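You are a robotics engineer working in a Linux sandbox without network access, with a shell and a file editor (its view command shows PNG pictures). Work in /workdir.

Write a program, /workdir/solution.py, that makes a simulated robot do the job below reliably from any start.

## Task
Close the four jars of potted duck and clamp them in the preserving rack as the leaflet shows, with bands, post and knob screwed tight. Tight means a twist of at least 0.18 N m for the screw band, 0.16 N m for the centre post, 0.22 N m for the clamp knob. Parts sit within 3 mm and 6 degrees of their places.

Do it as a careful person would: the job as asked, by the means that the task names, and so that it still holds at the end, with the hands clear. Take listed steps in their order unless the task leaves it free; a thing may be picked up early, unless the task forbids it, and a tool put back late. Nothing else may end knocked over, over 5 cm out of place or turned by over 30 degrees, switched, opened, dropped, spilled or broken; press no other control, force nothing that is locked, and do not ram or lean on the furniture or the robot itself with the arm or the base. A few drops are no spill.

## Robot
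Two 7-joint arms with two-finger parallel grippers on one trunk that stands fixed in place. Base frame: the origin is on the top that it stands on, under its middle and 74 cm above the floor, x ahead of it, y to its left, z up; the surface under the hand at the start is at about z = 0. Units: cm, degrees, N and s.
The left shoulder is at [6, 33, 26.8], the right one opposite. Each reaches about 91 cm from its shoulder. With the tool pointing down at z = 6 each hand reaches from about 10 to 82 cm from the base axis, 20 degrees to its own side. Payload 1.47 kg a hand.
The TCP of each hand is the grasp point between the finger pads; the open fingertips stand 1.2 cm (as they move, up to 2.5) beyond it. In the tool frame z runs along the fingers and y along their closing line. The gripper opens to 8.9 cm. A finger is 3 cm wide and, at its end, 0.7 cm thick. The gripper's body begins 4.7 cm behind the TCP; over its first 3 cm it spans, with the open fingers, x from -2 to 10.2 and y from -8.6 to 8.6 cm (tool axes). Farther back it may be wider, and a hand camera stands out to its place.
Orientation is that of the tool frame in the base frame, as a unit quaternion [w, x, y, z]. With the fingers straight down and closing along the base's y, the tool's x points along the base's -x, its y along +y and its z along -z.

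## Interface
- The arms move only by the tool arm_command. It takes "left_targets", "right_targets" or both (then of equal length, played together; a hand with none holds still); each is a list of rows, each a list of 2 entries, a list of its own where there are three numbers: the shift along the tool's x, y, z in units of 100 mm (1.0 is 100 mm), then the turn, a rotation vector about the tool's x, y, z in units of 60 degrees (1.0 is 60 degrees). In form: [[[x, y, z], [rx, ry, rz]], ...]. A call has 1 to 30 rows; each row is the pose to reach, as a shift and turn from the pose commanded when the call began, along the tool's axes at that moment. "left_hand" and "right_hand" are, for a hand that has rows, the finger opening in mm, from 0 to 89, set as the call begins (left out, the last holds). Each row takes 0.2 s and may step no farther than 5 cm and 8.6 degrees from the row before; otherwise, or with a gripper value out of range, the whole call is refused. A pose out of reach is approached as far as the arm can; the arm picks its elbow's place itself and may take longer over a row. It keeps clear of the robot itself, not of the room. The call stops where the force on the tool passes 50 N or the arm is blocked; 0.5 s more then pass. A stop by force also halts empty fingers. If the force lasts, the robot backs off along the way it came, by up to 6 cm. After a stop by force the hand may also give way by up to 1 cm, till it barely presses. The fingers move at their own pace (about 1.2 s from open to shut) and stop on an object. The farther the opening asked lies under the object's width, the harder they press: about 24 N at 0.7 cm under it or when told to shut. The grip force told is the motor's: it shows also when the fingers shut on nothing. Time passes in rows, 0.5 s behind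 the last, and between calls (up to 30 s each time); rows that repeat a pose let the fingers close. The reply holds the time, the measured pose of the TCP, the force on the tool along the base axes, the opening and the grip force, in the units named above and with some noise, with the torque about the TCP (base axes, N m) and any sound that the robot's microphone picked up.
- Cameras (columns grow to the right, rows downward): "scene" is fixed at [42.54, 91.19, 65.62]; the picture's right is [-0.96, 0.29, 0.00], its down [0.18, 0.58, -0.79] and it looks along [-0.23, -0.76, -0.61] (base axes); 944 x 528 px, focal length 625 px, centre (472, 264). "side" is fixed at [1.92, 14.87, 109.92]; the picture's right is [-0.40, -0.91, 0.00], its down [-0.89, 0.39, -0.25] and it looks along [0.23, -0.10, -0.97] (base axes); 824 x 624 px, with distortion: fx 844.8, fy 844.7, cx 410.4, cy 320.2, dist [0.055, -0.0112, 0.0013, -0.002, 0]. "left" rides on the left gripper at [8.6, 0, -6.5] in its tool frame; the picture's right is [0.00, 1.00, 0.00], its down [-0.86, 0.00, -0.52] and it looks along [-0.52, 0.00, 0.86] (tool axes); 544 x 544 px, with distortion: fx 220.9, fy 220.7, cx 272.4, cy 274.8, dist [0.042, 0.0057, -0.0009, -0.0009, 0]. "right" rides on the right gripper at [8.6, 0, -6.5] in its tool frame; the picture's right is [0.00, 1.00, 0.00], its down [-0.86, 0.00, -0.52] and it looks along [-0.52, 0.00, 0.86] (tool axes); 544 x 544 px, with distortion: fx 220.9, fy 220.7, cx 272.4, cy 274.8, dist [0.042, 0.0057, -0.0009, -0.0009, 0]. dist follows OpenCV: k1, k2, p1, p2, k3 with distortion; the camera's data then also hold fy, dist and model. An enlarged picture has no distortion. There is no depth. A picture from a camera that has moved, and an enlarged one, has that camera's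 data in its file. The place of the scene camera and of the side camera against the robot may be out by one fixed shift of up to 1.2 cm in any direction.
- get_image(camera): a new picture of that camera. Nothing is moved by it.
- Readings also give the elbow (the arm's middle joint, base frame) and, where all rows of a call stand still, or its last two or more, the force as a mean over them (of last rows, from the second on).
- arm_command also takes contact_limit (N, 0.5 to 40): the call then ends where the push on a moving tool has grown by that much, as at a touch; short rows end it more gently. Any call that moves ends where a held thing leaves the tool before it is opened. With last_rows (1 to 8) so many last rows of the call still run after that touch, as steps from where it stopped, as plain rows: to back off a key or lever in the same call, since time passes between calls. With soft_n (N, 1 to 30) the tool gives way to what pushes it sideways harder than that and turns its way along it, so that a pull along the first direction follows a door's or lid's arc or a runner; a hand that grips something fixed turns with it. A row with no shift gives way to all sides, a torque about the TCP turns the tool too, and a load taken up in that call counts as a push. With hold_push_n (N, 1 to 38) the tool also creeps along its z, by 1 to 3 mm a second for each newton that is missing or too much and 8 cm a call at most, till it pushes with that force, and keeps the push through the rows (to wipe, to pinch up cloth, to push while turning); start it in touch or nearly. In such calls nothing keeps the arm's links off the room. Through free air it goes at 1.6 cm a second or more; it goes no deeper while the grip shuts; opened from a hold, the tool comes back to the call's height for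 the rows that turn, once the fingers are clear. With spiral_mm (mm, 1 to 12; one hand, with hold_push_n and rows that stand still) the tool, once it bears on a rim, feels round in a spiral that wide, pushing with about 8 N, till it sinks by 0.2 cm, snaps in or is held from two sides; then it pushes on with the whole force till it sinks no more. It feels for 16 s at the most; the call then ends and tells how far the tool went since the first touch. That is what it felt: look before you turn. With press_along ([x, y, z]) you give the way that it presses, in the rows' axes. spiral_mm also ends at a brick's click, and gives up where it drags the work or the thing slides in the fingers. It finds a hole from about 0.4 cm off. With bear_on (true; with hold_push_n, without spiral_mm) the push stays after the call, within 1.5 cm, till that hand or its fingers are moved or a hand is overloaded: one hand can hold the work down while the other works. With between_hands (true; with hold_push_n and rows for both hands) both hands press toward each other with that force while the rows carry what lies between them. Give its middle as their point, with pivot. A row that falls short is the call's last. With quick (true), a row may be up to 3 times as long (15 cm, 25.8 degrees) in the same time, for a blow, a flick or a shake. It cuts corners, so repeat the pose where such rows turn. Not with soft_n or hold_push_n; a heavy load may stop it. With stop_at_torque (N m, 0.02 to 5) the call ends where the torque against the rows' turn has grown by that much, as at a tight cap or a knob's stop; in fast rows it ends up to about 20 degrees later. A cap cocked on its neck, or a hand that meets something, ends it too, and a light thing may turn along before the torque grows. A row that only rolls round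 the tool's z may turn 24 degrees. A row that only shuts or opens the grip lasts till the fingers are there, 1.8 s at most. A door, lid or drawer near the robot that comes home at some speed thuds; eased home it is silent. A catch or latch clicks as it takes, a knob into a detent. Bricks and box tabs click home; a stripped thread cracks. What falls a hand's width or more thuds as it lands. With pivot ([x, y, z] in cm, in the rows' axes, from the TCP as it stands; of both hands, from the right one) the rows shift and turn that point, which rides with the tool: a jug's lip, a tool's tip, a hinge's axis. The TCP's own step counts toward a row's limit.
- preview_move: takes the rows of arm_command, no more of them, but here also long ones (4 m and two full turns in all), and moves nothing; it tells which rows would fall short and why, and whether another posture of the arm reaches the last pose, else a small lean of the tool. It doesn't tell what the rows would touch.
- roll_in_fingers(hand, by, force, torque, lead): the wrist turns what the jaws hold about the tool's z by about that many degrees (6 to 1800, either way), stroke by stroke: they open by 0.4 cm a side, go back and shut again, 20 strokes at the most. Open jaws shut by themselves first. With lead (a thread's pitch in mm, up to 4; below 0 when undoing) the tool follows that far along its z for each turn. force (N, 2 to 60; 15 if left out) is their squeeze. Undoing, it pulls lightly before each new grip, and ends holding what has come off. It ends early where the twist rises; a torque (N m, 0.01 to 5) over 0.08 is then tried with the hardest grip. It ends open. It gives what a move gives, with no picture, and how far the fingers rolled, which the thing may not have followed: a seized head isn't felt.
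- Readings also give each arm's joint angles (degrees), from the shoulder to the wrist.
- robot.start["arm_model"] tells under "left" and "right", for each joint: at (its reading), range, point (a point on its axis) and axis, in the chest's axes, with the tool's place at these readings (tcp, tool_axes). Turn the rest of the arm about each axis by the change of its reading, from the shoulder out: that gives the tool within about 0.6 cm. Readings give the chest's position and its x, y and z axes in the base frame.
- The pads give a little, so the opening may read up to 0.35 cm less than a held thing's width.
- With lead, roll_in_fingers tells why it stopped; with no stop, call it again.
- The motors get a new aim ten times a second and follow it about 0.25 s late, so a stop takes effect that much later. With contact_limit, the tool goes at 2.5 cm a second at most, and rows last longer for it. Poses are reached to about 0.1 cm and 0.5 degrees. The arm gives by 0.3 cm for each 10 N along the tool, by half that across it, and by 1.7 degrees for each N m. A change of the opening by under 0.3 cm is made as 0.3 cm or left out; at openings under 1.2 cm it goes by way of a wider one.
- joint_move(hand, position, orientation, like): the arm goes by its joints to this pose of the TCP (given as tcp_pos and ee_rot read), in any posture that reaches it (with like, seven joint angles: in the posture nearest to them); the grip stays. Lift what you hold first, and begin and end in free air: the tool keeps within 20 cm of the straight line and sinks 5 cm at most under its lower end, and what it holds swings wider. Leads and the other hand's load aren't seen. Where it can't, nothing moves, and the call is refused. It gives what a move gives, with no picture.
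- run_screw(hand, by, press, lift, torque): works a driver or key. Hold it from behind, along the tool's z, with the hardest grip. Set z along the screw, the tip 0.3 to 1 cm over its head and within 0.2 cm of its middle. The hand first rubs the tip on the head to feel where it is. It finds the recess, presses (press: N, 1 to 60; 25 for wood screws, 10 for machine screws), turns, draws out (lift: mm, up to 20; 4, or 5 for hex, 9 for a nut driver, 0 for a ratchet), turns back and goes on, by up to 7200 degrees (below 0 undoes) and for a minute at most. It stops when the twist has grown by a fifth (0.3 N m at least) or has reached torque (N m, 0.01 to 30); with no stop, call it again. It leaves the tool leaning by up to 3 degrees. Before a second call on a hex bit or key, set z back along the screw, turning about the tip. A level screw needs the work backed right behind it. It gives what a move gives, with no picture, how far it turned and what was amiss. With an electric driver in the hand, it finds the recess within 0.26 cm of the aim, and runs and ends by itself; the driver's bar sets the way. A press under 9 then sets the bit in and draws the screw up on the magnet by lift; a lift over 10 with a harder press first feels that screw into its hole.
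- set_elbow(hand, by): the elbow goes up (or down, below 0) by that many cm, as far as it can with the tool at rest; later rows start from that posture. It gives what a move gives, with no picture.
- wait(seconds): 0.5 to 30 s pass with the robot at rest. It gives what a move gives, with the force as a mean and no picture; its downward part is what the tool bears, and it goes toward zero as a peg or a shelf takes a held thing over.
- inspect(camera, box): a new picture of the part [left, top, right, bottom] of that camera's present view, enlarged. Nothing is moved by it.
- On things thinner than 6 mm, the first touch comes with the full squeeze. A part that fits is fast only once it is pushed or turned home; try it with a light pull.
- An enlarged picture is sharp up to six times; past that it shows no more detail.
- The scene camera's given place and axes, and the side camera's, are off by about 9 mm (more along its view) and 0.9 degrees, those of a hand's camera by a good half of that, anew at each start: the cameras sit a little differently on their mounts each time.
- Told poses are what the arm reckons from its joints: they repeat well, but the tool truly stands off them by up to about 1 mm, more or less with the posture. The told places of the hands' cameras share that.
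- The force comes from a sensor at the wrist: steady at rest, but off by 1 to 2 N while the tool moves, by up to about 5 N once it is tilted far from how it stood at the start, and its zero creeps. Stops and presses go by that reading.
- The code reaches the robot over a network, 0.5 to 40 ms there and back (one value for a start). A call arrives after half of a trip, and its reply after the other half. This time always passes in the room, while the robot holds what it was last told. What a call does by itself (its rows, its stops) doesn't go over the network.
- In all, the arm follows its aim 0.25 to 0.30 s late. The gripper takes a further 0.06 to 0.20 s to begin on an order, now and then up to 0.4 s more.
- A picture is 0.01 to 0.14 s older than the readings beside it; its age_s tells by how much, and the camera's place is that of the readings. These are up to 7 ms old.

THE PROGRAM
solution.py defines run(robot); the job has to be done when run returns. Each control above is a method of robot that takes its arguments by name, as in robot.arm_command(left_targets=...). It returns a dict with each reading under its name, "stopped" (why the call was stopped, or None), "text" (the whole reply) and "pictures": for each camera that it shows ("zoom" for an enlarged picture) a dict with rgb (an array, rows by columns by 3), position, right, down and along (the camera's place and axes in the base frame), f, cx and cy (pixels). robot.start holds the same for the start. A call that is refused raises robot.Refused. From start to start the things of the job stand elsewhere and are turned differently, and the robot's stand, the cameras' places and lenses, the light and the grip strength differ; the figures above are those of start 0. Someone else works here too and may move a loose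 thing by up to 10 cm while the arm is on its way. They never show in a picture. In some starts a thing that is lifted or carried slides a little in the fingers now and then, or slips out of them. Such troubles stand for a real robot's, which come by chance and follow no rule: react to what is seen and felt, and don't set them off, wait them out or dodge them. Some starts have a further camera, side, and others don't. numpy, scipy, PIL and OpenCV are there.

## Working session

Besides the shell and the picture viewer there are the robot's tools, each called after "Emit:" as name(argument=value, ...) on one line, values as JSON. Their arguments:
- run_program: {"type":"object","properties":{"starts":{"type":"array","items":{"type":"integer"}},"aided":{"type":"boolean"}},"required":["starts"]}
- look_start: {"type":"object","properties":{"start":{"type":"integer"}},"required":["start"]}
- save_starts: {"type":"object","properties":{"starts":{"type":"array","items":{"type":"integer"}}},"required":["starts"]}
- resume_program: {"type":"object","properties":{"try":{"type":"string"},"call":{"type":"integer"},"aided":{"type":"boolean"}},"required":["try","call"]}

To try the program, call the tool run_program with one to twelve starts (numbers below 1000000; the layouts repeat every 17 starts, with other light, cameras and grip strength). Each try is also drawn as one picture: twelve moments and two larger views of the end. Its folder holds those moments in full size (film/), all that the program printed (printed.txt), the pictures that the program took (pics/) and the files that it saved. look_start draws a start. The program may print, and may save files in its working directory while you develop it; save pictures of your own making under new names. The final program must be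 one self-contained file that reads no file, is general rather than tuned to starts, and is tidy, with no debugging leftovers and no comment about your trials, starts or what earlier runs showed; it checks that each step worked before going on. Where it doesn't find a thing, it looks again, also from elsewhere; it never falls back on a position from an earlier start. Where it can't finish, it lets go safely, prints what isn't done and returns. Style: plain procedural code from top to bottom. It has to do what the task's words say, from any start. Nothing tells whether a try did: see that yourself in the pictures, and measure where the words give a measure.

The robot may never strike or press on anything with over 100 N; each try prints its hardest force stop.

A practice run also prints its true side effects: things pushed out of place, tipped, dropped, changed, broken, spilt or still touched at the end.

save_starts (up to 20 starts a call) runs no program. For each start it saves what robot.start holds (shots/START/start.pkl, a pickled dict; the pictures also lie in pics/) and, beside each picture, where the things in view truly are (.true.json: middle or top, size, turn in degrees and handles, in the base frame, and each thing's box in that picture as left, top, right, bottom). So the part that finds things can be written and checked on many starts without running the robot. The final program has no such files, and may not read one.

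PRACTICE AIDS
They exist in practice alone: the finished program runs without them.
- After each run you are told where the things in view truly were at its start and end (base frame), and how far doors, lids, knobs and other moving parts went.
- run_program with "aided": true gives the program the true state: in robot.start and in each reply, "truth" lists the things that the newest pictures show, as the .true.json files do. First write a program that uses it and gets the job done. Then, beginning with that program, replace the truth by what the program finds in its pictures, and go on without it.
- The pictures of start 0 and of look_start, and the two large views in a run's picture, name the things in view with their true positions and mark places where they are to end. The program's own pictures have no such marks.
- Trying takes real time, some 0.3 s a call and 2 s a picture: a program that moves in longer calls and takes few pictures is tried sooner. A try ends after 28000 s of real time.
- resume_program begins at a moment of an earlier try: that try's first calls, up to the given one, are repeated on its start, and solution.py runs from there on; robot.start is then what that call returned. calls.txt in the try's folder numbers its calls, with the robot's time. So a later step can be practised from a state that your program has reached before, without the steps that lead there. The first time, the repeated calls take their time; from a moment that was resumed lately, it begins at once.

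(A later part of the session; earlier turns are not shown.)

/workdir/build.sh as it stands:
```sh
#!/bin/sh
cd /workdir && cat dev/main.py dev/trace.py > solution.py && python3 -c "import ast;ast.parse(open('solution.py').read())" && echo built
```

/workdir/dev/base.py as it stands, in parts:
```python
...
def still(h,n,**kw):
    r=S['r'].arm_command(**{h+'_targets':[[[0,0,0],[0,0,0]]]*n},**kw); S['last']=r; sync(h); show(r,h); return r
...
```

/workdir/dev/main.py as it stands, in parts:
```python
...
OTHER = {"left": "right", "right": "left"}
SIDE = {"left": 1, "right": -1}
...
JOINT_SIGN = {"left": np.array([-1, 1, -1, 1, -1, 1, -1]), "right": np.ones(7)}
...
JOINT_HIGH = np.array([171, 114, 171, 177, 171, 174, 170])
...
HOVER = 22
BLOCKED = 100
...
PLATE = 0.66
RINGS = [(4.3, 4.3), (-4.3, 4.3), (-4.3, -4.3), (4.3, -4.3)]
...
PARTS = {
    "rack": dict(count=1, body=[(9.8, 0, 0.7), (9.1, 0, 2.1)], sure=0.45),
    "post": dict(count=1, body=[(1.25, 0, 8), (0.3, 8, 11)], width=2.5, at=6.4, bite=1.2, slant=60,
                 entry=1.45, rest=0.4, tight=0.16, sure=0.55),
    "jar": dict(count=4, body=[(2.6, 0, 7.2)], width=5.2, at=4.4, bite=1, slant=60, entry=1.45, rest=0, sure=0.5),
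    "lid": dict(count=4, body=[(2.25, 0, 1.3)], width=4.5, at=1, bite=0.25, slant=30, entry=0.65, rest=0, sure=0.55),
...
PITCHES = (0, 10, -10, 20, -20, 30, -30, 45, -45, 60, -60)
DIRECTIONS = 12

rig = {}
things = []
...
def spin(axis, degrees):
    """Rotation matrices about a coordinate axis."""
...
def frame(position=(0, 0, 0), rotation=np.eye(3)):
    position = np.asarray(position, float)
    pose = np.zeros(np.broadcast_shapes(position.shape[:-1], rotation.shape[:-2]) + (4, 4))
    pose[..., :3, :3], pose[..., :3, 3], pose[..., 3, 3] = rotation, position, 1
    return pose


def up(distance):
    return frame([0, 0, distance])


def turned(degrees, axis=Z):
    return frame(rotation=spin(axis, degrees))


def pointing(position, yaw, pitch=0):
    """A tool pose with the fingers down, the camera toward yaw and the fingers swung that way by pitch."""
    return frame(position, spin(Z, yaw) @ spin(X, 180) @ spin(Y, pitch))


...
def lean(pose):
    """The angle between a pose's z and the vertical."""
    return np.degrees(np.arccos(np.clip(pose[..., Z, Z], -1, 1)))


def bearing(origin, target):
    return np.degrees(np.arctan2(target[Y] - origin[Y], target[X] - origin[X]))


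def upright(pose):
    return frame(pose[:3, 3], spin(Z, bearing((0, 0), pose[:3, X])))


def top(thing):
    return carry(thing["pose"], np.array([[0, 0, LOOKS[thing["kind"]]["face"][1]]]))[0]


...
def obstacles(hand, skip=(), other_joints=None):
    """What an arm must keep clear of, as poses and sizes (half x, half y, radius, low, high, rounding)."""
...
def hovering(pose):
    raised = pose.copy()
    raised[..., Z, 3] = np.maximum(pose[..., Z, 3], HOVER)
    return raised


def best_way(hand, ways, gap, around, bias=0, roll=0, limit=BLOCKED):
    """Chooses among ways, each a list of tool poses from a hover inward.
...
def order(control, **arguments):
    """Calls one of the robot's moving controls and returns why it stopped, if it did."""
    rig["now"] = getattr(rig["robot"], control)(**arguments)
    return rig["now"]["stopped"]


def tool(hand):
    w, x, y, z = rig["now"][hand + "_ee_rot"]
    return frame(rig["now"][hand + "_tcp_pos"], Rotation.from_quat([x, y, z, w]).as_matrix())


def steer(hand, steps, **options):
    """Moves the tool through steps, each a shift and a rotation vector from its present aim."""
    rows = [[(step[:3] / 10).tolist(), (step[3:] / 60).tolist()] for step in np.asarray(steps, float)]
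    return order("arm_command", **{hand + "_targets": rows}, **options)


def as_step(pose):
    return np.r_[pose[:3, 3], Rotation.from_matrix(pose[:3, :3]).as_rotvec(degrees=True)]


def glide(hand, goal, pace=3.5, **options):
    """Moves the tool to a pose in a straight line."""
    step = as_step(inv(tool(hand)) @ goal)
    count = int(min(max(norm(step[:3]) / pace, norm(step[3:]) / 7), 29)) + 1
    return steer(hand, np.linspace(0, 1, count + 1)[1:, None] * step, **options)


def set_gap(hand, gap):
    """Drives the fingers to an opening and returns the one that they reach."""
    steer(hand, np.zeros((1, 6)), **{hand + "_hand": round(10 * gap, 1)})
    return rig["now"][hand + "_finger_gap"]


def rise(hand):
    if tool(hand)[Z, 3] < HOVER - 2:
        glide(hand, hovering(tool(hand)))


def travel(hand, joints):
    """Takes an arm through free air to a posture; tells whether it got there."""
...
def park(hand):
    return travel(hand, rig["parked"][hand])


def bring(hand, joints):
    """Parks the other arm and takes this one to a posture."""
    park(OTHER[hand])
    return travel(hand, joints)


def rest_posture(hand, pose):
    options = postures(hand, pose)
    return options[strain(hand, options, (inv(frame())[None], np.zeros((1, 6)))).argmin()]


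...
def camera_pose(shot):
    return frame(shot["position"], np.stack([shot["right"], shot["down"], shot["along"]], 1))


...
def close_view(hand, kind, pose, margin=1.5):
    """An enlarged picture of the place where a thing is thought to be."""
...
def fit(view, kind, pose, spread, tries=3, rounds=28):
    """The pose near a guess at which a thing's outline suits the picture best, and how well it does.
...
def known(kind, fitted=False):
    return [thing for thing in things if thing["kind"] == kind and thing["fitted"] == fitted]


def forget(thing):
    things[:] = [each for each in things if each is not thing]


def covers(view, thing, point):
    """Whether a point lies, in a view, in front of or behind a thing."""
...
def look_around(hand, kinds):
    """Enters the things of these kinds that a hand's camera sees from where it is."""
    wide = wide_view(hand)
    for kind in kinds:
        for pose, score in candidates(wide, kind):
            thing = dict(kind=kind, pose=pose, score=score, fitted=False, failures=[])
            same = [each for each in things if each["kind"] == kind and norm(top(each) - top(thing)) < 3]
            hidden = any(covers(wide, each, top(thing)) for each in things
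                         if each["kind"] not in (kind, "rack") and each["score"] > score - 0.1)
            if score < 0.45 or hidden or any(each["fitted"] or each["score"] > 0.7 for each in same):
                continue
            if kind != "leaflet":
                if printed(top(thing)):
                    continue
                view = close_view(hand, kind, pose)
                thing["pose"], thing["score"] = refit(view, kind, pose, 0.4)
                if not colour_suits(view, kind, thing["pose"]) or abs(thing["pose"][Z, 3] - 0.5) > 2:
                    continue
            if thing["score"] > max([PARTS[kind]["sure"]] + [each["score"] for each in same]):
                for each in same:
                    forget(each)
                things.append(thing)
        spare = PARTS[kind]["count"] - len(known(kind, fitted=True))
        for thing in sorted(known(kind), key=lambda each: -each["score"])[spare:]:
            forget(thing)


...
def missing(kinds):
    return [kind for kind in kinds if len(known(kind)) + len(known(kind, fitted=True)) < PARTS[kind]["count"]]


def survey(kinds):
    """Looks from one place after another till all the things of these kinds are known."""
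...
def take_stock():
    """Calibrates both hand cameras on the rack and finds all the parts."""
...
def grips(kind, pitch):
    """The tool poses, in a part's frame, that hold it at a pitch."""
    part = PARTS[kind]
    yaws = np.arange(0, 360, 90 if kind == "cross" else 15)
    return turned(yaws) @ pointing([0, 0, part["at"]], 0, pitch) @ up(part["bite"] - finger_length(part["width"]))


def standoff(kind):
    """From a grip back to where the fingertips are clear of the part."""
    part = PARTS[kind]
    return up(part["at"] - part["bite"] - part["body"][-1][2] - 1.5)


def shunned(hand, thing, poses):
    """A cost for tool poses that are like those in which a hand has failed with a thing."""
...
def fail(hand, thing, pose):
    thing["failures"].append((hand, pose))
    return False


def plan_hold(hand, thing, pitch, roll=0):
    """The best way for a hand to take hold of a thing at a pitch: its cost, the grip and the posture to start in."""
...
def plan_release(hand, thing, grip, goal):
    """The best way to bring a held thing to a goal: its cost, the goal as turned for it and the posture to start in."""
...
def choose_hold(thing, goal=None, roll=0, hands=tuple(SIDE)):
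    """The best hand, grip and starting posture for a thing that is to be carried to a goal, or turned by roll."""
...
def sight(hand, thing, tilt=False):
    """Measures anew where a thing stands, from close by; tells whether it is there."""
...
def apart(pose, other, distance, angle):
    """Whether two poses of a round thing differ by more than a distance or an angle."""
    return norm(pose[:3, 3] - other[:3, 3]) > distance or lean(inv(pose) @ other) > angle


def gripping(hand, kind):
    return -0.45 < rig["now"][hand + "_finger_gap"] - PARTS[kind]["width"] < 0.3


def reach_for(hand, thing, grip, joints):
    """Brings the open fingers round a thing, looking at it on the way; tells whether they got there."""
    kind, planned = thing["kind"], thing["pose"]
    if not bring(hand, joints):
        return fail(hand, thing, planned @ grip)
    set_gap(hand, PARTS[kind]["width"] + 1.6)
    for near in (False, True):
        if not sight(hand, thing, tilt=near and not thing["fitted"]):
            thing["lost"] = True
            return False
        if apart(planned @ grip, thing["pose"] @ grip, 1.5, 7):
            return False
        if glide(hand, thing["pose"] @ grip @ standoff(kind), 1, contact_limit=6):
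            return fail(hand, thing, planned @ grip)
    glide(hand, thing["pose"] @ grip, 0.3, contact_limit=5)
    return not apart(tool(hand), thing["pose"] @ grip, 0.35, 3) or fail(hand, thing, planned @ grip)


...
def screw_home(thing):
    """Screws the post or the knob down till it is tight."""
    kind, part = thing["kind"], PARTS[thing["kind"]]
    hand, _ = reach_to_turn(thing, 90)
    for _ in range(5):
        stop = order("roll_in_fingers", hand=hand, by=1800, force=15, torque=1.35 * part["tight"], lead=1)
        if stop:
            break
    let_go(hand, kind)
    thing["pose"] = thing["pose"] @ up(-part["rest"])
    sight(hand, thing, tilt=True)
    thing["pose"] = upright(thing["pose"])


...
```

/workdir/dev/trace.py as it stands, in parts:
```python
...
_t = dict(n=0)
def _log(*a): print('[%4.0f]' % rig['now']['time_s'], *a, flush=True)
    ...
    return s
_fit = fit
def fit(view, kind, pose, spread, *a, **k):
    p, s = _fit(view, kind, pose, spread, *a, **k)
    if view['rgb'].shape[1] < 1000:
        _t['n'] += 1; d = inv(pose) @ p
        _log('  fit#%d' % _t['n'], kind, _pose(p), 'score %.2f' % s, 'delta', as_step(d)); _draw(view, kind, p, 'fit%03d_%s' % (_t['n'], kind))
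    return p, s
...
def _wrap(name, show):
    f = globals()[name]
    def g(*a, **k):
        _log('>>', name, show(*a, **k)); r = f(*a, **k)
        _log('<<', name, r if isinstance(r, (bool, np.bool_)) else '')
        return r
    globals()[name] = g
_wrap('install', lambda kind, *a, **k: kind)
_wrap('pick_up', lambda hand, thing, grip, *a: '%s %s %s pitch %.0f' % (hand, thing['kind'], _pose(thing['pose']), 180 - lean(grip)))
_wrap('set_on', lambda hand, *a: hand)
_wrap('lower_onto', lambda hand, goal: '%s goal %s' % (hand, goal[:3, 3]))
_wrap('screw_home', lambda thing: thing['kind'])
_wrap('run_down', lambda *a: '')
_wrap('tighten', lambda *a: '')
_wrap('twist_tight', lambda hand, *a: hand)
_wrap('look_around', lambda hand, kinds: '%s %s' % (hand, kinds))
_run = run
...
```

```bash
cd /workdir && grep -B12 -A16 "<< pick_up False" runs/017_start1/printed.txt | cut -c1-230; echo; echo =========; grep -B9 -A9 "<< pick_up False" runs/017_start2/printed.txt | cut -c1-230
```

```text
[ 675] << set_on True
[ 675] << install 
[ 675] >> install lid
[ 675] >> pick_up right lid [14.04  3.01  0.95] lean 23.1 pitch 0
[ 684] joint l  [28.0, 74.02, 36.04] q [-47, -2, -14, 98, -1, 85, 1] gap 5.72 F [0.3, 0.5, -0.1] Tz 0.0   
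[ 685] arm_c r  [30.81, 24.23, 22.02] q [67, 32, 0, 74, 0, 74, 137] gap 5.72 F [0.1, 0.2, -0.2] Tz 0.0   
[ 688] joint r  [15.49, 4.31, 22.0] q [101, 1, -31, 116, 11, 84, 21] gap 5.72 F [0.1, -0.1, -0.5] Tz -0.01   
[ 690] arm_c r {'right_hand': 61.0} [15.52, 4.39, 21.98] q [100, 1, -31, 116, 11, 84, 21] gap 6.12 F [0.1, 0.0, -0.3] Tz 0.0   
[ 690]   fit#184 lid [13.91  2.72  0.28] lean 23.1 score 0.54 delta [ 0.09 -0.1  -0.74 -0.   -0.    0.  ]
[ 697] arm_c r {'contact_limit': 6} [15.45, 3.95, 4.98] q [102, 19, -33, 127, 24, 60, 8] gap 6.12 F [0.3, -0.3, -0.4] Tz -0.02   
[ 697]   fit#185 lid [14.    2.69 -0.04] lean 0.5 score 0.75 delta [  0.18   0.05  -0.28  15.18 -16.87   0.  ]
[ 697]   fit#186 lid [14.    2.69 -0.04] lean 0.3 score 0.81 delta [-0.28 -0.38 -0.21 -0.08  0.28  0.  ]
[ 697] << pick_up False
[ 697] >> pick_up right lid [14.    2.69 -0.04] lean 0.3 pitch 0
[ 706] joint l  [28.0, 74.02, 36.04] q [-47, -2, -14, 98, -1, 85, 1] gap 5.72 F [0.5, 0.6, 0.0] Tz 0.0   
[ 708] arm_c r  [15.48, 3.95, 22.06] q [102, 0, -33, 117, 10, 84, 21] gap 6.12 F [0.0, -0.1, -0.6] Tz -0.01   
[ 710] joint r  [14.04, 2.7, 21.94] q [75, -19, 2, 138, 1, 62, -72] gap 6.12 F [0.1, 0.2, -0.4] Tz 0.01   
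[ 711] arm_c r {'right_hand': 61.0} [14.05, 2.71, 21.95] q [75, -19, 2, 138, 1, 62, -72] gap 6.12 F [0.2, 0.3, -0.2] Tz 0.01   
[ 711]   fit#187 lid [13.98  2.75 -0.11] lean 0.3 score 0.79 delta [-0.03  0.06 -0.06 -0.    0.    0.  ]
[ 719] arm_c r {'contact_limit': 6} [14.03, 2.66, 5.06] q [73, 1, 4, 150, 0, 29, -70] gap 6.12 F [-0.1, 0.2, -0.1] Tz 0.0   
[ 719]   fit#188 lid [14.02  2.73 -0.03] lean 0.1 score 0.85 delta [ 0.05 -0.02  0.08  0.09 -0.37  0.  ]
[ 719]   fit#189 lid [14.02  2.73 -0.03] lean 0.1 score 0.85 delta [ 0.04 -0.02  0.08  0.01 -0.09 -0.  ]
[ 720] arm_c r {'contact_limit': 6} [14.07, 2.79, 5.09] q [73, 1, 4, 150, 0, 29, -70] gap 6.12 F [-0.1, 0.0, -0.1] Tz 0.0   
[ 722] arm_c r {'contact_limit': 5} [13.96, 2.72, 3.08] q [73, 4, 4, 151, -1, 25, -69] gap 6.12 F [0.1, 0.3, 0.0] Tz 0.01   
[ 724] arm_c r {'right_hand': 37.0} [13.96, 2.71, 3.08] q [73, 4, 4, 151, -1, 25, -69] gap 4.43 F [0.0, 0.3, 0.2] Tz 0.01   
[ 725] arm_c r  [13.95, 2.73, 5.08] q [73, 1, 5, 150, 0, 29, -70] gap 4.43 F [0.0, 0.3, -0.5] Tz 0.0   
[ 727] arm_c r  [13.88, 2.57, 21.98] q [74, -20, 3, 138, 1, 61, -71] gap 4.43 F [-0.1, -0.1, -0.3] Tz 0.01   
[ 727]   fit#190 lid [13.97  2.56 18.87] lean 0.2 score 0.81 delta [ 0.08  0.02 -0.02 -0.16  0.22 -0.  ]
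[ 727] << pick_up True

=========
[ 521] << set_on True
[ 521] << install 
[ 521] >> install jar
[ 521] >> pick_up right jar [21.69 34.31  0.73] lean 18.7 pitch 20
[ 524] arm_c l  [29.99, 1.08, 22.04] q [58, -2, 1, 119, -12, 78, 142] gap 6.44 F [-0.1, 0.3, -0.3] Tz -0.03   
[ 526] joint l  [29.0, 37.65, 32.06] q [0, -43, -3, 136, -8, 93, 68] gap 6.44 F [-0.2, 0.4, 0.0] Tz -0.01   
[ 529] joint l  [28.06, 73.92, 35.96] q [-50, -2, -11, 98, 0, 84, 1] gap 6.44 F [-0.6, 0.6, 0.4] Tz -0.02   
[ 532] joint r  [24.26, -20.19, 32.03] q [9, -58, 13, 144, 15, 89, 54] gap 3.75 F [0.3, 0.0, -0.4] Tz 0.01   
[ 532] REFUSED joint_move {'hand': 'right', 'position': [20.4, 33.6, 22.0], 'orientation': [-0.051493090526824464, 0.9910918052305042, -0.12217877020348201, -0.012563572123456494], 'like': [73.8, 40.4, 5.7, 62.4, -1.9, 71.6, 92.5]
[ 532] << pick_up False
[ 532] >> pick_up left jar [21.69 34.31  0.73] lean 18.7 pitch 45
[ 538] joint r  [28.02, -73.99, 35.98] q [-82, -3, 20, 98, 1, 84, -1] gap 3.75 F [0.3, 0.0, -0.3] Tz 0.01   
[ 540] joint l  [23.23, 34.15, 22.0] q [-4, -36, 2, 149, -1, 94, -2] gap 6.41 F [-0.7, 0.4, 0.2] Tz 0.0   
[ 542] arm_c l {'left_hand': 68.0} [23.24, 34.15, 22.03] q [-4, -36, 2, 149, -1, 94, -2] gap 6.83 F [-0.4, 0.7, 0.3] Tz 0.02   
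[ 542]   fit#151 jar [21.72 34.47  0.78] lean 18.7 score 0.71 delta [ 0.05  0.15  0.03  0.   -0.    0.  ]
[ 547] arm_c l {'contact_limit': 6} [23.2, 34.29, 10.77] q [-4, -26, 2, 162, -1, 70, -2] gap 6.8 F [-0.3, 0.2, 0.5] Tz 0.0   
[ 547]   fit#152 jar [21.8  34.47  0.79] lean 19.0 score 0.66 delta [ 0.08  0.01 -0.01  0.25 -0.27 -0.  ]
[ 547]   fit#153 jar [20.4  34.29 -0.  ] lean 4.8 score 0.36 delta [ 0.66 -0.07 -0.45 -0.36 -4.77  0.  ]
[ 549] arm_c l {'contact_limit': 6} [23.19, 34.28, 10.79] q [-4, -26, 2, 162, -1, 70, -2] gap 6.83 F [-0.7, 0.5, 0.7] Tz 0.01   
--
[ 674] >> install lid
[ 674] >> pick_up left lid [ 31.43 -34.09   0.81] lean 0.9 pitch 10
[ 683] arm_c l  [29.85, 11.9, 22.03] q [39, -30, 2, 146, 1, 64, 29] gap 5.71 F [-0.5, 0.4, -0.1] Tz -0.03   
[ 686] joint l  [31.18, -33.44, 21.95] q [67, 43, 4, 59, -2, 67, -5] gap 5.71 F [-0.6, 0.3, -0.1] Tz -0.03   
[ 687] arm_c l {'left_hand': 61.0} [31.18, -33.43, 22.0] q [67, 43, 4, 59, -2, 67, -5] gap 6.13 F [-0.5, 0.7, 0.0] Tz -0.02   
[ 687]   fit#178 lid [ 31.4  -33.81   0.99] lean 0.9 score 0.83 delta [-0.03  0.28  0.18  0.    0.   -0.  ]
[ 694] arm_c l {'contact_limit': 6} [31.18, -33.04, 6.07] q [66, 50, 4, 74, -4, 46, -4] gap 6.13 F [-1.1, 0.4, 0.2] Tz -0.01   
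[ 694]   fit#179 lid [ 31.4  -33.81   0.99] lean 0.9 score 0.00 delta [-0.    0.    0.   -0.    0.02  0.  ]
[ 694]   fit#180 lid [ 31.38 -33.8    0.99] lean 0.0 score 0.00 delta [-0.  0.  0.  0.  0.  0.]
[ 694] << pick_up False
[ 696] arm_c l  [31.19, -33.06, 21.89] q [67, 42, 3, 61, -2, 66, -5] gap 6.13 F [-1.0, -0.1, -0.8] Tz -0.01   
[ 697] arm_c l  [31.09, -33.09, 28.04] q [67, 44, 4, 48, -2, 77, -5] gap 6.13 F [-1.0, 0.3, -0.3] Tz -0.02   
[ 697] >> look_around left ['lid']
[ 697]   fit#181 lid [ 36.41 -27.28   0.84] lean 0.5 score 0.87 delta [-0.01 -0.13  0.16 -0.93 -2.09 -0.  ]
[ 697]   fit#182 lid [ 36.41 -27.31   0.94] lean 0.9 score 0.88 delta [-0.06 -0.16  0.25 -0.77 -0.49  0.  ]
[ 697]   fit#183 lid [ 12.53 -36.07   0.1 ] lean 59.1 score 0.60 delta [-0.03 -0.18  0.02 -0.65  0.2   0.  ]
[ 697]   fit#184 lid [ 12.71 -36.97   0.11] lean 59.5 score 0.43 delta [  0.89  -1.59   0.67 -31.88 -50.29  -0.  ]
[ 697] << look_around 
[ 697] >> pick_up left lid [ 36.41 -27.31   0.94] lean 0.9 pitch 0
--
[ 744] arm_c l  [30.33, 3.19, 12.3] q [48, -7, 3, 144, 0, 43, 114] gap 5.71 F [-1.1, 0.2, -0.2] Tz -0.04   
[ 744]   fit#192 lid [30.35  3.16  7.24] lean 0.3 score 0.80 delta [-0.04 -0.02  0.    0.08 -0.29  0.  ]
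[ 744]   fit#193 lid [30.35  3.16  7.24] lean 0.3 score 0.80 delta [-0.04 -0.02  0.    0.08 -0.29  0.  ]
[ 744] << set_on True
[ 744] << install 
[ 744] >> install lid
[ 744] >> pick_up left lid [ 17.43 -23.53   0.45] lean 0.4 pitch 0
[ 748] arm_c l  [30.41, 3.14, 21.99] q [47, -16, 4, 135, 1, 61, 113] gap 5.71 F [-0.7, 0.0, -0.3] Tz -0.04   
[ 748] REFUSED joint_move {'hand': 'left', 'position': [17.4, -23.5, 22.0], 'orientation': [0.0005366064239916854, 0.707194393663465, -0.7070124627424107, 0.0030297114419188687], 'like': [79.3, 20.7, -0.8, 91.4, 0.2, 67.6, -11.5]}
[ 748] << pick_up False
[ 748] >> pick_up left lid [ 17.43 -23.53   0.45] lean 0.4 pitch 0
[ 748] REFUSED joint_move {'hand': 'left', 'position': [17.4, -23.5, 22.0], 'orientation': [0.002892110286833854, 0.965887950358859, 0.2589420789552882, 0.0010501409259488098], 'like': [79.3, 20.7, -0.8, 91.4, 0.2, 67.6, 108.5]} i
[ 748] << pick_up False
[ 748] >> pick_up right lid [ 17.43 -23.53   0.45] lean 0.4 pitch 30
[ 761] joint l  [29.16, 38.67, 31.96] q [-6, -48, -5, 140, -3, 88, 53] gap 5.71 F [-0.9, 0.4, -0.1] Tz -0.03   
[ 764] joint l  [28.0, 73.95, 35.99] q [-51, -2, -10, 98, 0, 84, 0] gap 5.71 F [-0.8, 0.2, 0.1] Tz -0.04   
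[ 767] joint r  [19.19, -22.4, 22.03] q [41, -34, -5, 148, 1, 96, 7] gap 3.75 F [0.7, 0.1, 0.6] Tz 0.02   
[ 769] arm_c r {'right_hand': 61.0} [19.19, -22.5, 21.98] q [41, -34, -5, 148, 1, 96, 7] gap 6.08 F [0.6, 0.3, 0.6] Tz 0.03   
[ 769]   fit#194 lid [ 17.25 -23.61   0.02] lean 0.4 score 0.88 delta [-0.19 -0.08 -0.43  0.    0.   -0.  ]
[ 777] arm_c r {'contact_limit': 6} [18.97, -22.52, 4.65] q [40, -11, -4, 163, 2, 58, 4] gap 6.08 F [0.5, 0.1, 0.6] Tz 0.02   
[ 777]   fit#195 lid [ 17.27 -23.62   0.04] lean 0.1 score 0.81 delta [ 0.02 -0.01  0.02  0.36  0.28 -0.  ]
[ 777]   fit#196 lid [ 17.24 -23.64   0.02] lean 0.2 score 0.81 delta [ 0.   -0.03  0.    0.15  0.13  0.  ]
```

```bash
cd /workdir && cp dev/main.py dev/main_017.py && python3 - <<'EOF'
src = open('dev/main.py').read()
head = src[:src.index('def reach_for(hand, thing, grip, joints):')]
tail = '''def close_in(hand, thing, grip):
    """Brings the open fingers from a hover round a thing, looking at it on the way; tells whether they got there."""
    kind, planned = thing["kind"], thing["pose"] @ grip
    set_gap(hand, PARTS[kind]["width"] + 1.6)
    for near in (False, True):
        thing["lost"] = not sight(hand, thing, tilt=near and not thing["fitted"])
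        if thing["lost"] or apart(planned, thing["pose"] @ grip, 1.5, 7):
            return False
        if glide(hand, thing["pose"] @ grip @ standoff(kind), 1, contact_limit=6):
            return fail(hand, thing, planned)
    glide(hand, thing["pose"] @ grip, 0.3, contact_limit=5)
    if apart(tool(hand), thing["pose"] @ grip, 0.35, 3):
        glide(hand, thing["pose"] @ grip @ standoff(kind), 1)
        return fail(hand, thing, planned)
    return True


def reach_for(hand, thing, grip, joints):
    return close_in(hand, thing, grip) if bring(hand, joints) else fail(hand, thing, thing["pose"] @ grip)


def let_go(hand, kind):
    """Opens the fingers and draws them back from a part."""
    set_gap(hand, PARTS[kind]["width"] + 1.2)
    rig["held"][hand] = None
    glide(hand, tool(hand) @ standoff(kind), 1)


def holding(hand):
    """Measures how the held part sits in the fingers; tells whether it is still there."""
    thing, grip = rig["held"][hand]
    kind = thing["kind"]
    if gripping(hand, kind):
        square = turned(bearing((0, 0), grip[:3, Y]) - 90)
        guess = tool(hand) @ inv(grip) @ square
        pose, score = fit(close_view(hand, kind, guess, 1), kind, guess, [0.4, 0.08, 0.4, 1.5, 8, 3 * (kind == "cross")])
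        if score > 0.3:
            rig["held"][hand] = (thing, square @ inv(pose) @ tool(hand))
        return True
    rig["held"][hand] = None
    thing["lost"] = True
    return False


def pick_up(hand, thing, grip, joints):
    if not reach_for(hand, thing, grip, joints):
        return False
    set_gap(hand, PARTS[thing["kind"]]["width"] - 0.8)
    if not gripping(hand, thing["kind"]):
        fail(hand, thing, tool(hand))
        let_go(hand, thing["kind"])
        return False
    rig["held"][hand] = (thing, grip)
    thing["fetched from"] = joints
    glide(hand, up(2) @ tool(hand), 0.5)
    rise(hand)
    return holding(hand)


def put_back(hand):
    """Sets the held part down where it was picked up."""
    thing, grip = rig["held"][hand]
    place = thing["pose"] @ grip
    bring(hand, thing["fetched from"])
    if not glide(hand, up(2) @ place, 1.5, contact_limit=5):
        glide(hand, up(-1) @ place, 0.1, contact_limit=4)
    let_go(hand, thing["kind"])
    fail(hand, thing, place)


# ---------------------------------------------------------------- putting parts in place

def held_pose(hand):
    return tool(hand) @ inv(rig["held"][hand][1])


def lower_onto(hand, goal):
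    """Lowers the held part from just over its seat till it bears; tells whether it went home."""
    part = PARTS[rig["held"][hand][0]["kind"]]
    grip = rig["held"][hand][1]
    for _ in range(2):
        glide(hand, goal @ up(part["entry"] + 0.4) @ grip, 0.5, contact_limit=5)
    glide(hand, goal @ up(-0.2) @ grip, 0.1, contact_limit=4)
    if held_pose(hand)[Z, 3] > goal[Z, 3] + part["rest"] + 0.3:
        steer(hand, np.zeros((3, 6)), hold_push_n=6, spiral_mm=3, press_along=(-tool(hand)[Z, :3]).tolist())
    return held_pose(hand)[Z, 3] < goal[Z, 3] + part["rest"] + 0.3


def set_on(hand, seat, offset):
    """Carries the held part to its place on a seat and lets it go there; tells whether it sits."""
    thing = rig["held"][hand][0]
    kind = thing["kind"]
    for _ in range(3):
        _, goal, joints = plan_release(hand, thing, rig["held"][hand][1], seat["pose"] @ offset)
        if goal is None:
            return False
        turned_offset = inv(seat["pose"]) @ goal
        if not bring(hand, joints):
            fail(hand, thing, goal @ rig["held"][hand][1])
            continue
        if not holding(hand):
            return False
        seat["lost"] = not sight(hand, seat)
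        if seat["lost"]:
            return False
        goal = seat["pose"] @ turned_offset
        glide(hand, goal @ up(PARTS[kind]["entry"] + 1.5) @ rig["held"][hand][1], 1.5, contact_limit=6)
        if not holding(hand):
            return False
        if lower_onto(hand, goal):
            let_go(hand, kind)
            thing["pose"] = resting = goal @ up(PARTS[kind]["rest"])
            thing["lost"] = not sight(hand, thing, tilt=True)
            thing["fitted"] = not thing["lost"] and not apart(thing["pose"], resting, 0.4, 6)
            if thing["fitted"]:
                thing["pose"] = resting
            return thing["fitted"]
        fail(hand, thing, goal @ rig["held"][hand][1])
        rise(hand)
        if not holding(hand):
            return False
    return False


def find_rack_again():
    """Looks for the rack anew and takes what is fitted to it along to where it stands now."""
    rack = known("rack")[0]
    forget(rack)
    survey(["rack"])
    if missing(["rack"]):
        raise RuntimeError("the rack is not to be seen")
    found = known("rack")[0]
    forget(found)
    things.append(rack)
    poses = upright(found["pose"]) @ turned(np.arange(0, 360, 90))
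    poses[:, Z, 3] = 0
    shift = poses[np.argmax(poses[:, :3, X] @ rack["pose"][:3, X])] @ inv(rack["pose"])
    for thing in things:
        if thing["fitted"] or thing is rack:
            thing["pose"], thing["lost"] = shift @ thing["pose"], False


def install(kind, seat, offset):
    """Fetches a part of a kind and sets it on a seat."""
    for _ in range(14):
        survey([kind])
        goal = seat["pose"] @ offset
        astray = [thing for thing in known(kind) if norm(thing["pose"][:2, 3] - goal[:2, 3]) < 5]
        plans = [(*choose_hold(thing, goal), thing) for thing in astray or known(kind)]
        _, plan, thing = min(plans, key=lambda each: each[0], default=(np.inf, None, None))
        if plan is None:
            raise RuntimeError(f"no {kind} is to be seen within reach")
        hand, grip, joints = plan
        if pick_up(hand, thing, grip, joints) and set_on(hand, seat, offset):
            return thing
        if rig["held"][hand]:
            put_back(hand)
        if seat["lost"]:
            find_rack_again()
        if thing["lost"]:
            forget(thing)
            rise(hand)
            glide(hand, up(6) @ tool(hand))
            look_around(hand, [kind])
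    raise RuntimeError(f"the {kind} could not be put in its place")


# ---------------------------------------------------------------- screwing

def reach_to_turn(thing, roll):
    """Brings a hand's open fingers round a fitted part, along its axis; returns the hand and the grip."""
    for _ in range(5):
        plans = [(*plan_hold(hand, thing, 0, roll), hand) for hand in SIDE]
        _, grip, joints, hand = min(plans, key=lambda each: each[0])
        if grip is not None and reach_for(hand, thing, grip, joints):
            return hand, grip
        if thing["lost"]:
            find_rack_again()
    raise RuntimeError(f"the {thing['kind']} cannot be reached to screw it")


def gone_down(hand, thing, home):
    """Lets go of a part that has been turned and looks whether it sits at its home."""
    let_go(hand, thing["kind"])
    thing["pose"] = home
    down = sight(hand, thing, tilt=True) and lean(thing["pose"]) < 4 and thing["pose"][Z, 3] < home[Z, 3] + 0.22
    thing["pose"] = frame(thing["pose"][:3, 3], home[:3, :3])
    return down


def twist_felt(hand, thing):
    """The torque on a hand about a thing's upright axis, in N m."""
    lever = (tool(hand)[:3, 3] - thing["pose"][:3, 3]) / 100
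    return (rig["now"][hand + "_ft_torque"] + np.cross(lever, rig["now"][hand + "_wrist_force"]))[Z]


def twist_tight(hand, thing):
    """Turns a part in small steps till the wrist feels that it is tight; tells whether it did.

    It aims well above the twist asked for, and settles for less only where the fingers slip.
    """
    part, start, most = PARTS[thing["kind"]], tool(hand), 0
    step = as_step(inv(start) @ thing["pose"] @ turned(-2) @ inv(thing["pose"]) @ start)
    for _ in range(12):
        steer(hand, np.zeros((3, 6)))
        slack, before = twist_felt(hand, thing), most
        set_gap(hand, part["width"] - 0.8)
        for _ in range(STROKE // 2):
            steer(hand, [step] * 4)
            most = max(most, twist_felt(hand, thing) - slack)
            if most > 1.45 * part["tight"]:
                return True
        if most == before > 1.15 * part["tight"]:
            return True
        set_gap(hand, part["width"] + 1)
        glide(hand, start)
    return False


def screw_home(thing):
    """Screws the post or the knob down till it is tight."""
    kind, part = thing["kind"], PARTS[thing["kind"]]
    height = thing["pose"][Z, 3] - part["rest"]
    for _ in range(3):
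        hand, _ = reach_to_turn(thing, 90)
        start = tool(hand)
        for _ in range(5):
            if order("roll_in_fingers", hand=hand, by=1800, force=15, torque=1.2 * part["tight"], lead=1):
                break
        home = up(height - thing["pose"][Z, 3]) @ thing["pose"]
        turn_back(hand)
        tight = twist_tight(hand, thing)
        thing["tight"] = gone_down(hand, thing, home) and tight
        if thing["tight"]:
            return
    raise RuntimeError(f"the {kind} does not screw down tight")


def turn_back(hand):
    """Rolls the open hand back, if its last joint has no room for a stroke."""
    room = JOINT_HIGH[6] - JOINT_SIGN[hand][6] * rig["now"][hand + "_joint angles"][6]
    if room < 2 * STROKE:
        glide(hand, tool(hand) @ turned(-2 * STROKE))


def run_down(band):
    """Spins a band down its thread, pressing on it so that the jar stands still."""
    part = PARTS["band"]
    height = band["pose"][Z, 3] - part["rest"]
    for _ in range(3):
        hand, grip = reach_to_turn(band, 180)
        home = up(height - band["pose"][Z, 3]) @ band["pose"]
        for left in np.linspace(band["pose"][Z, 3] - height, 0, 4)[:3]:
            glide(hand, up(left) @ home @ grip, 0.5)
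            set_gap(hand, part["width"] - 0.8)
            steer(hand, [(0, 0, 0, 0, 0, max(angle, 0)) for angle in range(-24, 181, 12)], hold_push_n=8)
            set_gap(hand, part["width"] + 1)
            steer(hand, [(0, 0, -0.25, 0, 0, -angle) for angle in range(20, 181, 20)])
        if gone_down(hand, band, home):
            return
    raise RuntimeError("a band does not run down its thread")


def plan_tightening(rack, jar, band):
    """Chooses a hand that holds a jar from the side and a grip for the other hand on its band."""
    best = (np.inf, None)
    outward = bearing(rack["pose"][:3, 3], jar["pose"][:3, 3])
    for holder, twister in OTHER.items():
        beside = obstacles(holder, [jar])
        for heading in outward + 180 + np.arange(-70, 71, 10):
            hold = pointing((jar["pose"] @ up(3.7))[:3, 3], heading, 75) @ up(-1.2)
            way = [hovering(hold @ up(-7)), hold @ up(-7), hold @ up(-3.5), hold]
            cost, _, holder_joints = best_way(holder, [way], 7.2, beside, shunned(holder, jar, hold[None]),
                                              limit=min(best[0], BLOCKED))
            if not holder_joints:
                continue
            start = frame(band["pose"][:3, 3], spin(Z, heading + STROKE / 2))
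            inner = start @ np.array([grips("band", pitch)[0] for pitch in (0, -15, -30)])
            outer = inner @ standoff("band")
            ways = np.stack([hovering(outer), outer, start @ turned(-STROKE) @ inv(start) @ inner, inner], 1)
            more, index, twister_joints = best_way(twister, ways, 6.3, obstacles(twister, [jar, band], holder_joints[1]),
                                                   (0, 2, 4) + shunned(twister, band, inner), STROKE)
            if twister_joints and cost + more < best[0]:
                grip = inv(band["pose"]) @ inner[index]
                best = (cost + more, (holder, inv(band["pose"]) @ hold, holder_joints[0], grip, twister_joints[0]))
    return best[1]


def steady(hand, band, hold):
    """Takes hold of a band's jar from a hover beside it; tells whether it did."""
    set_gap(hand, 7.2)
    if glide(hand, band["pose"] @ hold @ up(-7), 1.5, contact_limit=8):
        return False
    band["lost"] = not sight(hand, band)
    if band["lost"] or glide(hand, band["pose"] @ hold @ up(-5), 1, contact_limit=8):
        return False
    glide(hand, band["pose"] @ hold, 0.4, contact_limit=6)
    if apart(tool(hand), band["pose"] @ hold, 0.8, 4):
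        return False
    set_gap(hand, PARTS["jar"]["width"] - 0.8)
    return gripping(hand, "jar")


def tighten(rack, jar, band):
    """Tightens a band with one hand while the other holds its jar."""
    for _ in range(5):
        plan = plan_tightening(rack, jar, band)
        if plan is None:
            break
        holder, hold, holder_joints, grip, twister_joints = plan
        twister = OTHER[holder]
        if bring(holder, holder_joints):
            if steady(holder, band, hold):
                if travel(twister, twister_joints) and close_in(twister, band, grip):
                    tight = twist_tight(twister, band)
                    band["tight"] = gone_down(twister, band, band["pose"]) and tight
                park(twister)
            set_gap(holder, 7.2)
            if tool(holder)[Z, 3] < HOVER / 2:
                glide(holder, band["pose"] @ hold @ up(-7), 1)
            rise(holder)
        if band["tight"]:
            return
        fail(holder, jar, band["pose"] @ hold)
        if band["lost"]:
            find_rack_again()
    raise RuntimeError("a band cannot be tightened")


# ---------------------------------------------------------------- the job

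def begin(robot):
    things.clear()
    rig.update(robot=robot, now=robot.start, held=dict.fromkeys(SIDE), mount=dict.fromkeys(SIDE, frame()))
    rig["lens"] = {hand: inv(tool(hand)) @ camera_pose(robot.start["pictures"][hand]) for hand in SIDE}
    rig["parked"] = {hand: rest_posture(hand, pointing([28, 74 * side, 36], 62 * side)) for hand, side in SIDE.items()}


def assemble():
    take_stock()
    rack = known("rack")[0]
    post = install("post", rack, up(PLATE))
    screw_home(post)
    jars = [install("jar", rack, frame([x, y, PLATE])) for x, y in RINGS]
    lids = [install("lid", jar, up(6.56)) for jar in jars]
    bands = []
    for lid in lids:
        bands.append(install("band", lid, up(-0.51)))
        run_down(bands[-1])
    for jar, band in zip(jars, bands):
        tighten(rack, jar, band)
    post["pose"] = frame(post["pose"][:3, 3], rack["pose"][:3, :3])
    cross = install("cross", post, up(8.14))
    screw_home(install("knob", cross, up(1.8)))


def report():
    """Prints what is not done."""
    for kind in ("post", "jar", "lid", "band", "cross", "knob"):
        fitted = known(kind, fitted=True)
        if len(fitted) < PARTS[kind]["count"]:
            print(f"Not done: {PARTS[kind]['count'] - len(fitted)} x {kind} not in place.")
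        if "tight" in PARTS[kind] and not all(thing["tight"] for thing in fitted):
            print(f"Not done: {sum(not thing['tight'] for thing in fitted)} x {kind} not screwed tight.")


def run(robot):
    begin(robot)
    try:
        assemble()
    except (RuntimeError, robot.Refused) as trouble:
        print(f"Stopped: {trouble}.")
    for hand in SIDE:
        if rig["held"][hand]:
            put_back(hand)
        park(hand)
    report()
'''
src = head + tail
src = src.replace('fitted=False, failures=[])', 'fitted=False, tight=False, lost=False, failures=[])')
src = src.replace('DIRECTIONS = 12\n', 'STROKE = 30\nDIRECTIONS = 12\n')
src = src.replace('        start = tool(hand)\n        for _ in range(5):\n            if order("roll_in', '        for _ in range(5):\n            if order("roll_in')
open('dev/main.py', 'w').write(src)

tr = open('dev/trace.py').read()
tr = tr.replace('''_fit = fit
''', '''_NAMES = dict(rack='rack', post='post', jar='jar', lid='lid', band='band', cross='cross', knob='knob', leaflet='leaflet')
def enlarged(hand, box):
    r = rig['robot'].inspect(camera=hand, box=[int(edge) for edge in box]); _t['truth'] = r.get('truth')
    return r['pictures']['zoom']
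def _true(kind, p):
    c = (p @ up(PARTS[kind]['body'][-1][2] / 2 if PARTS[kind]['body'] else 0))[:3, 3]
    ts = [t for t in _t.get('truth') or [] if kind in t['name']]
    if not ts: return ''
    t = min(ts, key=lambda t: norm(c - t['centre']))
    return 'TRUE off %s tilt %s yaw %s' % (np.array(t['centre']) - c, t['tilt'], t['yaw'])
def _alltruth(tag, kinds=None):
    if 'truth' not in rig['robot'].start: return
    r = rig['robot'].get_image(camera='scene')
    _log('TRUTH', tag, [(t['name'].split()[-1], t['centre'], t['yaw'], t['tilt']) for t in r['truth'] if not kinds or t['name'].split()[-1] in kinds])
_fit = fit
''')
tr = tr.replace("'delta', as_step(d));", "'delta', as_step(d), _true(kind, p));")
tr = tr.replace('''        _log('<<', name, r if isinstance(r, (bool, np.bool_)) else '')
''', '''        _log('<<', name, r if isinstance(r, (bool, np.bool_)) else '')
        if isinstance(r, (bool, np.bool_)) and not r: _alltruth(name)
        return r
    globals()[name] = g
def _wrap2(name):
    f = globals()[name]
    def g(hand, thing):
        ks = ('rack', 'post', 'knob', 'cross') if thing['kind'] != 'band' else None
        if ks: _alltruth('before twist', ks)
        r = f(hand, thing)
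        if ks: _alltruth('after twist', ks)
''')
tr = tr.replace("_wrap('twist_tight', lambda hand, *a: hand)", "_wrap2('twist_tight')\n_wrap('twist_tight', lambda hand, thing: hand + ' ' + thing['kind'])\n_wrap('put_back', lambda hand: hand)\n_wrap('find_rack_again', lambda: '')\n_wrap('gone_down', lambda *a: '')\n_wrap('steady', lambda hand, *a: hand)")
open('dev/trace.py', 'w').write(tr)
EOF
./build.sh; python3 -m pyflakes dev/main.py 2>/dev/null; cat dev/t_tight.py; cat dev/t_plan.py | head -50; sed -n '/^def _wrap(/,/^_wrap(.install/p' dev/trace.py
```

```text
built
import sys; sys.path.insert(0,'dev')
from t_plan import *
for s in map(int,sys.argv[1:]):
    rack=load(s); out='start %d %s'%(s,rack['pose'][:2,3]); t0=time.time()
    known('post')[0].update(pose=rack['pose']@up(PLATE),fitted=True)
    js=known('jar');ls=known('lid');bs=known('band')
    for (x,y),j,l,b in zip(RINGS,js,ls,bs):
        j.update(pose=rack['pose']@frame([x,y,PLATE]),fitted=True); l.update(pose=j['pose']@up(6.56),fitted=True); b.update(pose=j['pose']@up(6.05),fitted=True)
    for j,b in zip(js,bs):
        p=plan_tightening(rack,j,b,30)
        if p is None: out+=' | NONE'; continue
        h=b['pose']@p[1]
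        out+=' | %s from %.0f (out %.0f) p%.0f'%(p[0][0],bearing((0,0),-h[:3,2]),bearing(rack['pose'][:3,3],j['pose'][:3,3]),180-lean(p[3]))
    print(out,'%.0fs'%(time.time()-t0),flush=True)
import sys,pickle,json,glob,time; sys.path.insert(0,'dev')
from main import *
import main
np.set_printoptions(precision=1,suppress=True,linewidth=200)
KIND={'preserving rack':'rack','potted duck jar':'jar','glass lid':'lid','hold-down cross':'cross','screw band':'band','centre post':'post','clamp knob':'knob'}
class R: pass
def load(s):
    r=R(); r.start=pickle.load(open(f'shots/{s}/start.pkl','rb')); begin(r)
    for f in glob.glob(f'shots/{s}/pics/*.true.json'):
        for t in json.load(open(f))['things']:
            k=KIND[t['name']]; h=PARTS[k]['body'][-1][2]
            p=frame(t['centre'],spin(Z,t['yaw']))@up(-h/2)
            if not any(e['kind']==k and norm(e['pose'][:3,3]-p[:3,3])<1 for e in things):
                things.append(dict(kind=k,pose=p,score=1,fitted=False,failures=[]))
    rack=known('rack')[0]
    things.append(dict(kind='leaflet',pose=frame([min(max(rack['pose'][0,3]+17,48),54),rack['pose'][1,3],0]),score=1,fitted=False,failures=[]))
    return rack
def inst(kind,seat,off):
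    goal=seat['pose']@off; t0=time.time()
    plans=[(*choose_hold(t,goal),t) for t in known(kind)]
    if not plans: print('  none',kind); return dict(pose=goal)
    c,p,t=min(plans,key=lambda e:e[0])
    if p is None: print('  INFEASIBLE',kind,t['pose'][:3,3])
    else: print('  %s%s %s c%.0f p%.0f'%(kind,t['pose'][:2,3],p[0][0],c,180-lean(p[1])),'%.0fs'%(time.time()-t0),end=';')
    t['pose']=goal; t['fitted']=True
    if kind in('post','band','knob'):
        print(' turn',['%.0f'%plan_hold(h,t,0,180 if kind=='band' else 90)[0] for h in SIDE],end=';')
    return t
if __name__=='__main__':
  for s in map(int,sys.argv[1:]):
    rack=load(s); print('start',s,rack['pose'][:2,3],len(things))
    post=inst('post',rack,up(PLATE))
    jars=[inst('jar',rack,frame([x,y,PLATE])) for x,y in RINGS];print()
    lids=[inst('lid',j,up(6.56)) for j in jars];print()
    bands=[inst('band',l,up(-0.51)) for l in lids];print()
    cross=inst('cross',post,up(8.14)); inst('knob',cross,up(1.8));print()
def _wrap(name, show):
    f = globals()[name]
    def g(*a, **k):
        _log('>>', name, show(*a, **k)); r = f(*a, **k)
        _log('<<', name, r if isinstance(r, (bool, np.bool_)) else '')
        if isinstance(r, (bool, np.bool_)) and not r: _alltruth(name)
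        return r
    globals()[name] = g
def _wrap2(name):
    f = globals()[name]
    def g(hand, thing):
        ks = ('rack', 'post', 'knob', 'cross') if thing['kind'] != 'band' else None
        if ks: _alltruth('before twist', ks)
        r = f(hand, thing)
        if ks: _alltruth('after twist', ks)
        return r
    globals()[name] = g
_wrap('install', lambda kind, *a, **k: kind)
```

```bash
cd /workdir && python3 - <<'EOF'
src = open('dev/main.py').read()
src = src.replace('''            hidden = any(covers(wide, each, top(thing)) for each in things
                         if each["kind"] not in (kind, "rack") and each["score"] > score - 0.1)
''', '''            hidden = kind != "rack" and any(covers(wide, each, top(thing)) for each in things
                                            if each["kind"] not in (kind, "rack") and each["score"] > score - 0.1)
''')
src = src.replace('''    """Whether two poses of a round thing differ by more than a distance or an angle."""
    return norm(pose[:3, 3] - other[:3, 3]) > distance or lean(inv(pose) @ other) > angle
''', '''    """Whether two poses differ by more than a distance or an angle."""
    step = as_step(inv(pose) @ other)
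    return norm(step[:3]) > distance or norm(step[3:]) > angle
''')
open('dev/main.py', 'w').write(src)
EOF
sed -i 's/plan_tightening(rack,j,b,30)/plan_tightening(rack,j,b)/' dev/t_tight.py; ./build.sh; OMP_NUM_THREADS=1 python3 dev/t_tight.py 0 4 12; ls -l --time-style=full-iso runs/010_start*/solution.py runs/010_start*/printed.txt | awk '{print $7, $9}'; free -m; ls runs/017_start0/pics | head -5; ls runs/017_start0/pics | wc -l; du -sh runs/017_start0
```

```text
built
start 0 [31.8 17. ] | r from -65 (out -35) p0 | l from 95 (out 55) p0 | l from 95 (out 145) p0 | r from -85 (out -125) p0 2s
start 4 [35.2 15.9] | r from -72 (out -52) p0 | l from 78 (out 38) p0 | l from 98 (out 128) p0 | r from -92 (out -142) p0 2s
start 12 [31. 36.] | r from -64 (out -44) p0 | l from 86 (out 46) p30 | l from 116 (out 136) p30 | r from -124 (out -134) p15 2s
18:03:06.077291198 runs/010_start0/printed.txt
18:02:40.040762360 runs/010_start0/solution.py
18:02:54.864809136 runs/010_start1/printed.txt
18:02:30.930458253 runs/010_start1/solution.py
18:02:56.584756683 runs/010_start10/printed.txt
18:02:27.473501699 runs/010_start10/solution.py
18:03:10.947574927 runs/010_start11/printed.txt
18:02:43.813134705 runs/010_start11/solution.py
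18:03:20.741740224 runs/010_start2/printed.txt
18:02:56.549467616 runs/010_start2/solution.py
18:02:54.389801484 runs/010_start3/printed.txt
18:02:28.864323776 runs/010_start3/solution.py
18:03:19.868293226 runs/010_start4/printed.txt
18:02:55.879100285 runs/010_start4/solution.py
18:02:54.925229312 runs/010_start5/printed.txt
18:02:30.113096181 runs/010_start5/solution.py
18:03:07.355526889 runs/010_start6/printed.txt
18:02:40.763547626 runs/010_start6/solution.py
18:03:20.549319115 runs/010_start7/printed.txt
18:02:59.036204327 runs/010_start7/solution.py
18:03:23.982689160 runs/010_start8/printed.txt
18:02:59.708110847 runs/010_start8/solution.py
18:03:08.844829473 runs/010_start9/printed.txt
18:02:44.250512479 runs/010_start9/solution.py
               total        used        free      shared  buff/cache   available
Mem:            3984         356        3531          13         328        3628
Swap:              0           0           0
000_left.json
000_left.png
000_right.json
000_right.png
000_scene.json
448
83M	runs/017_start0
```

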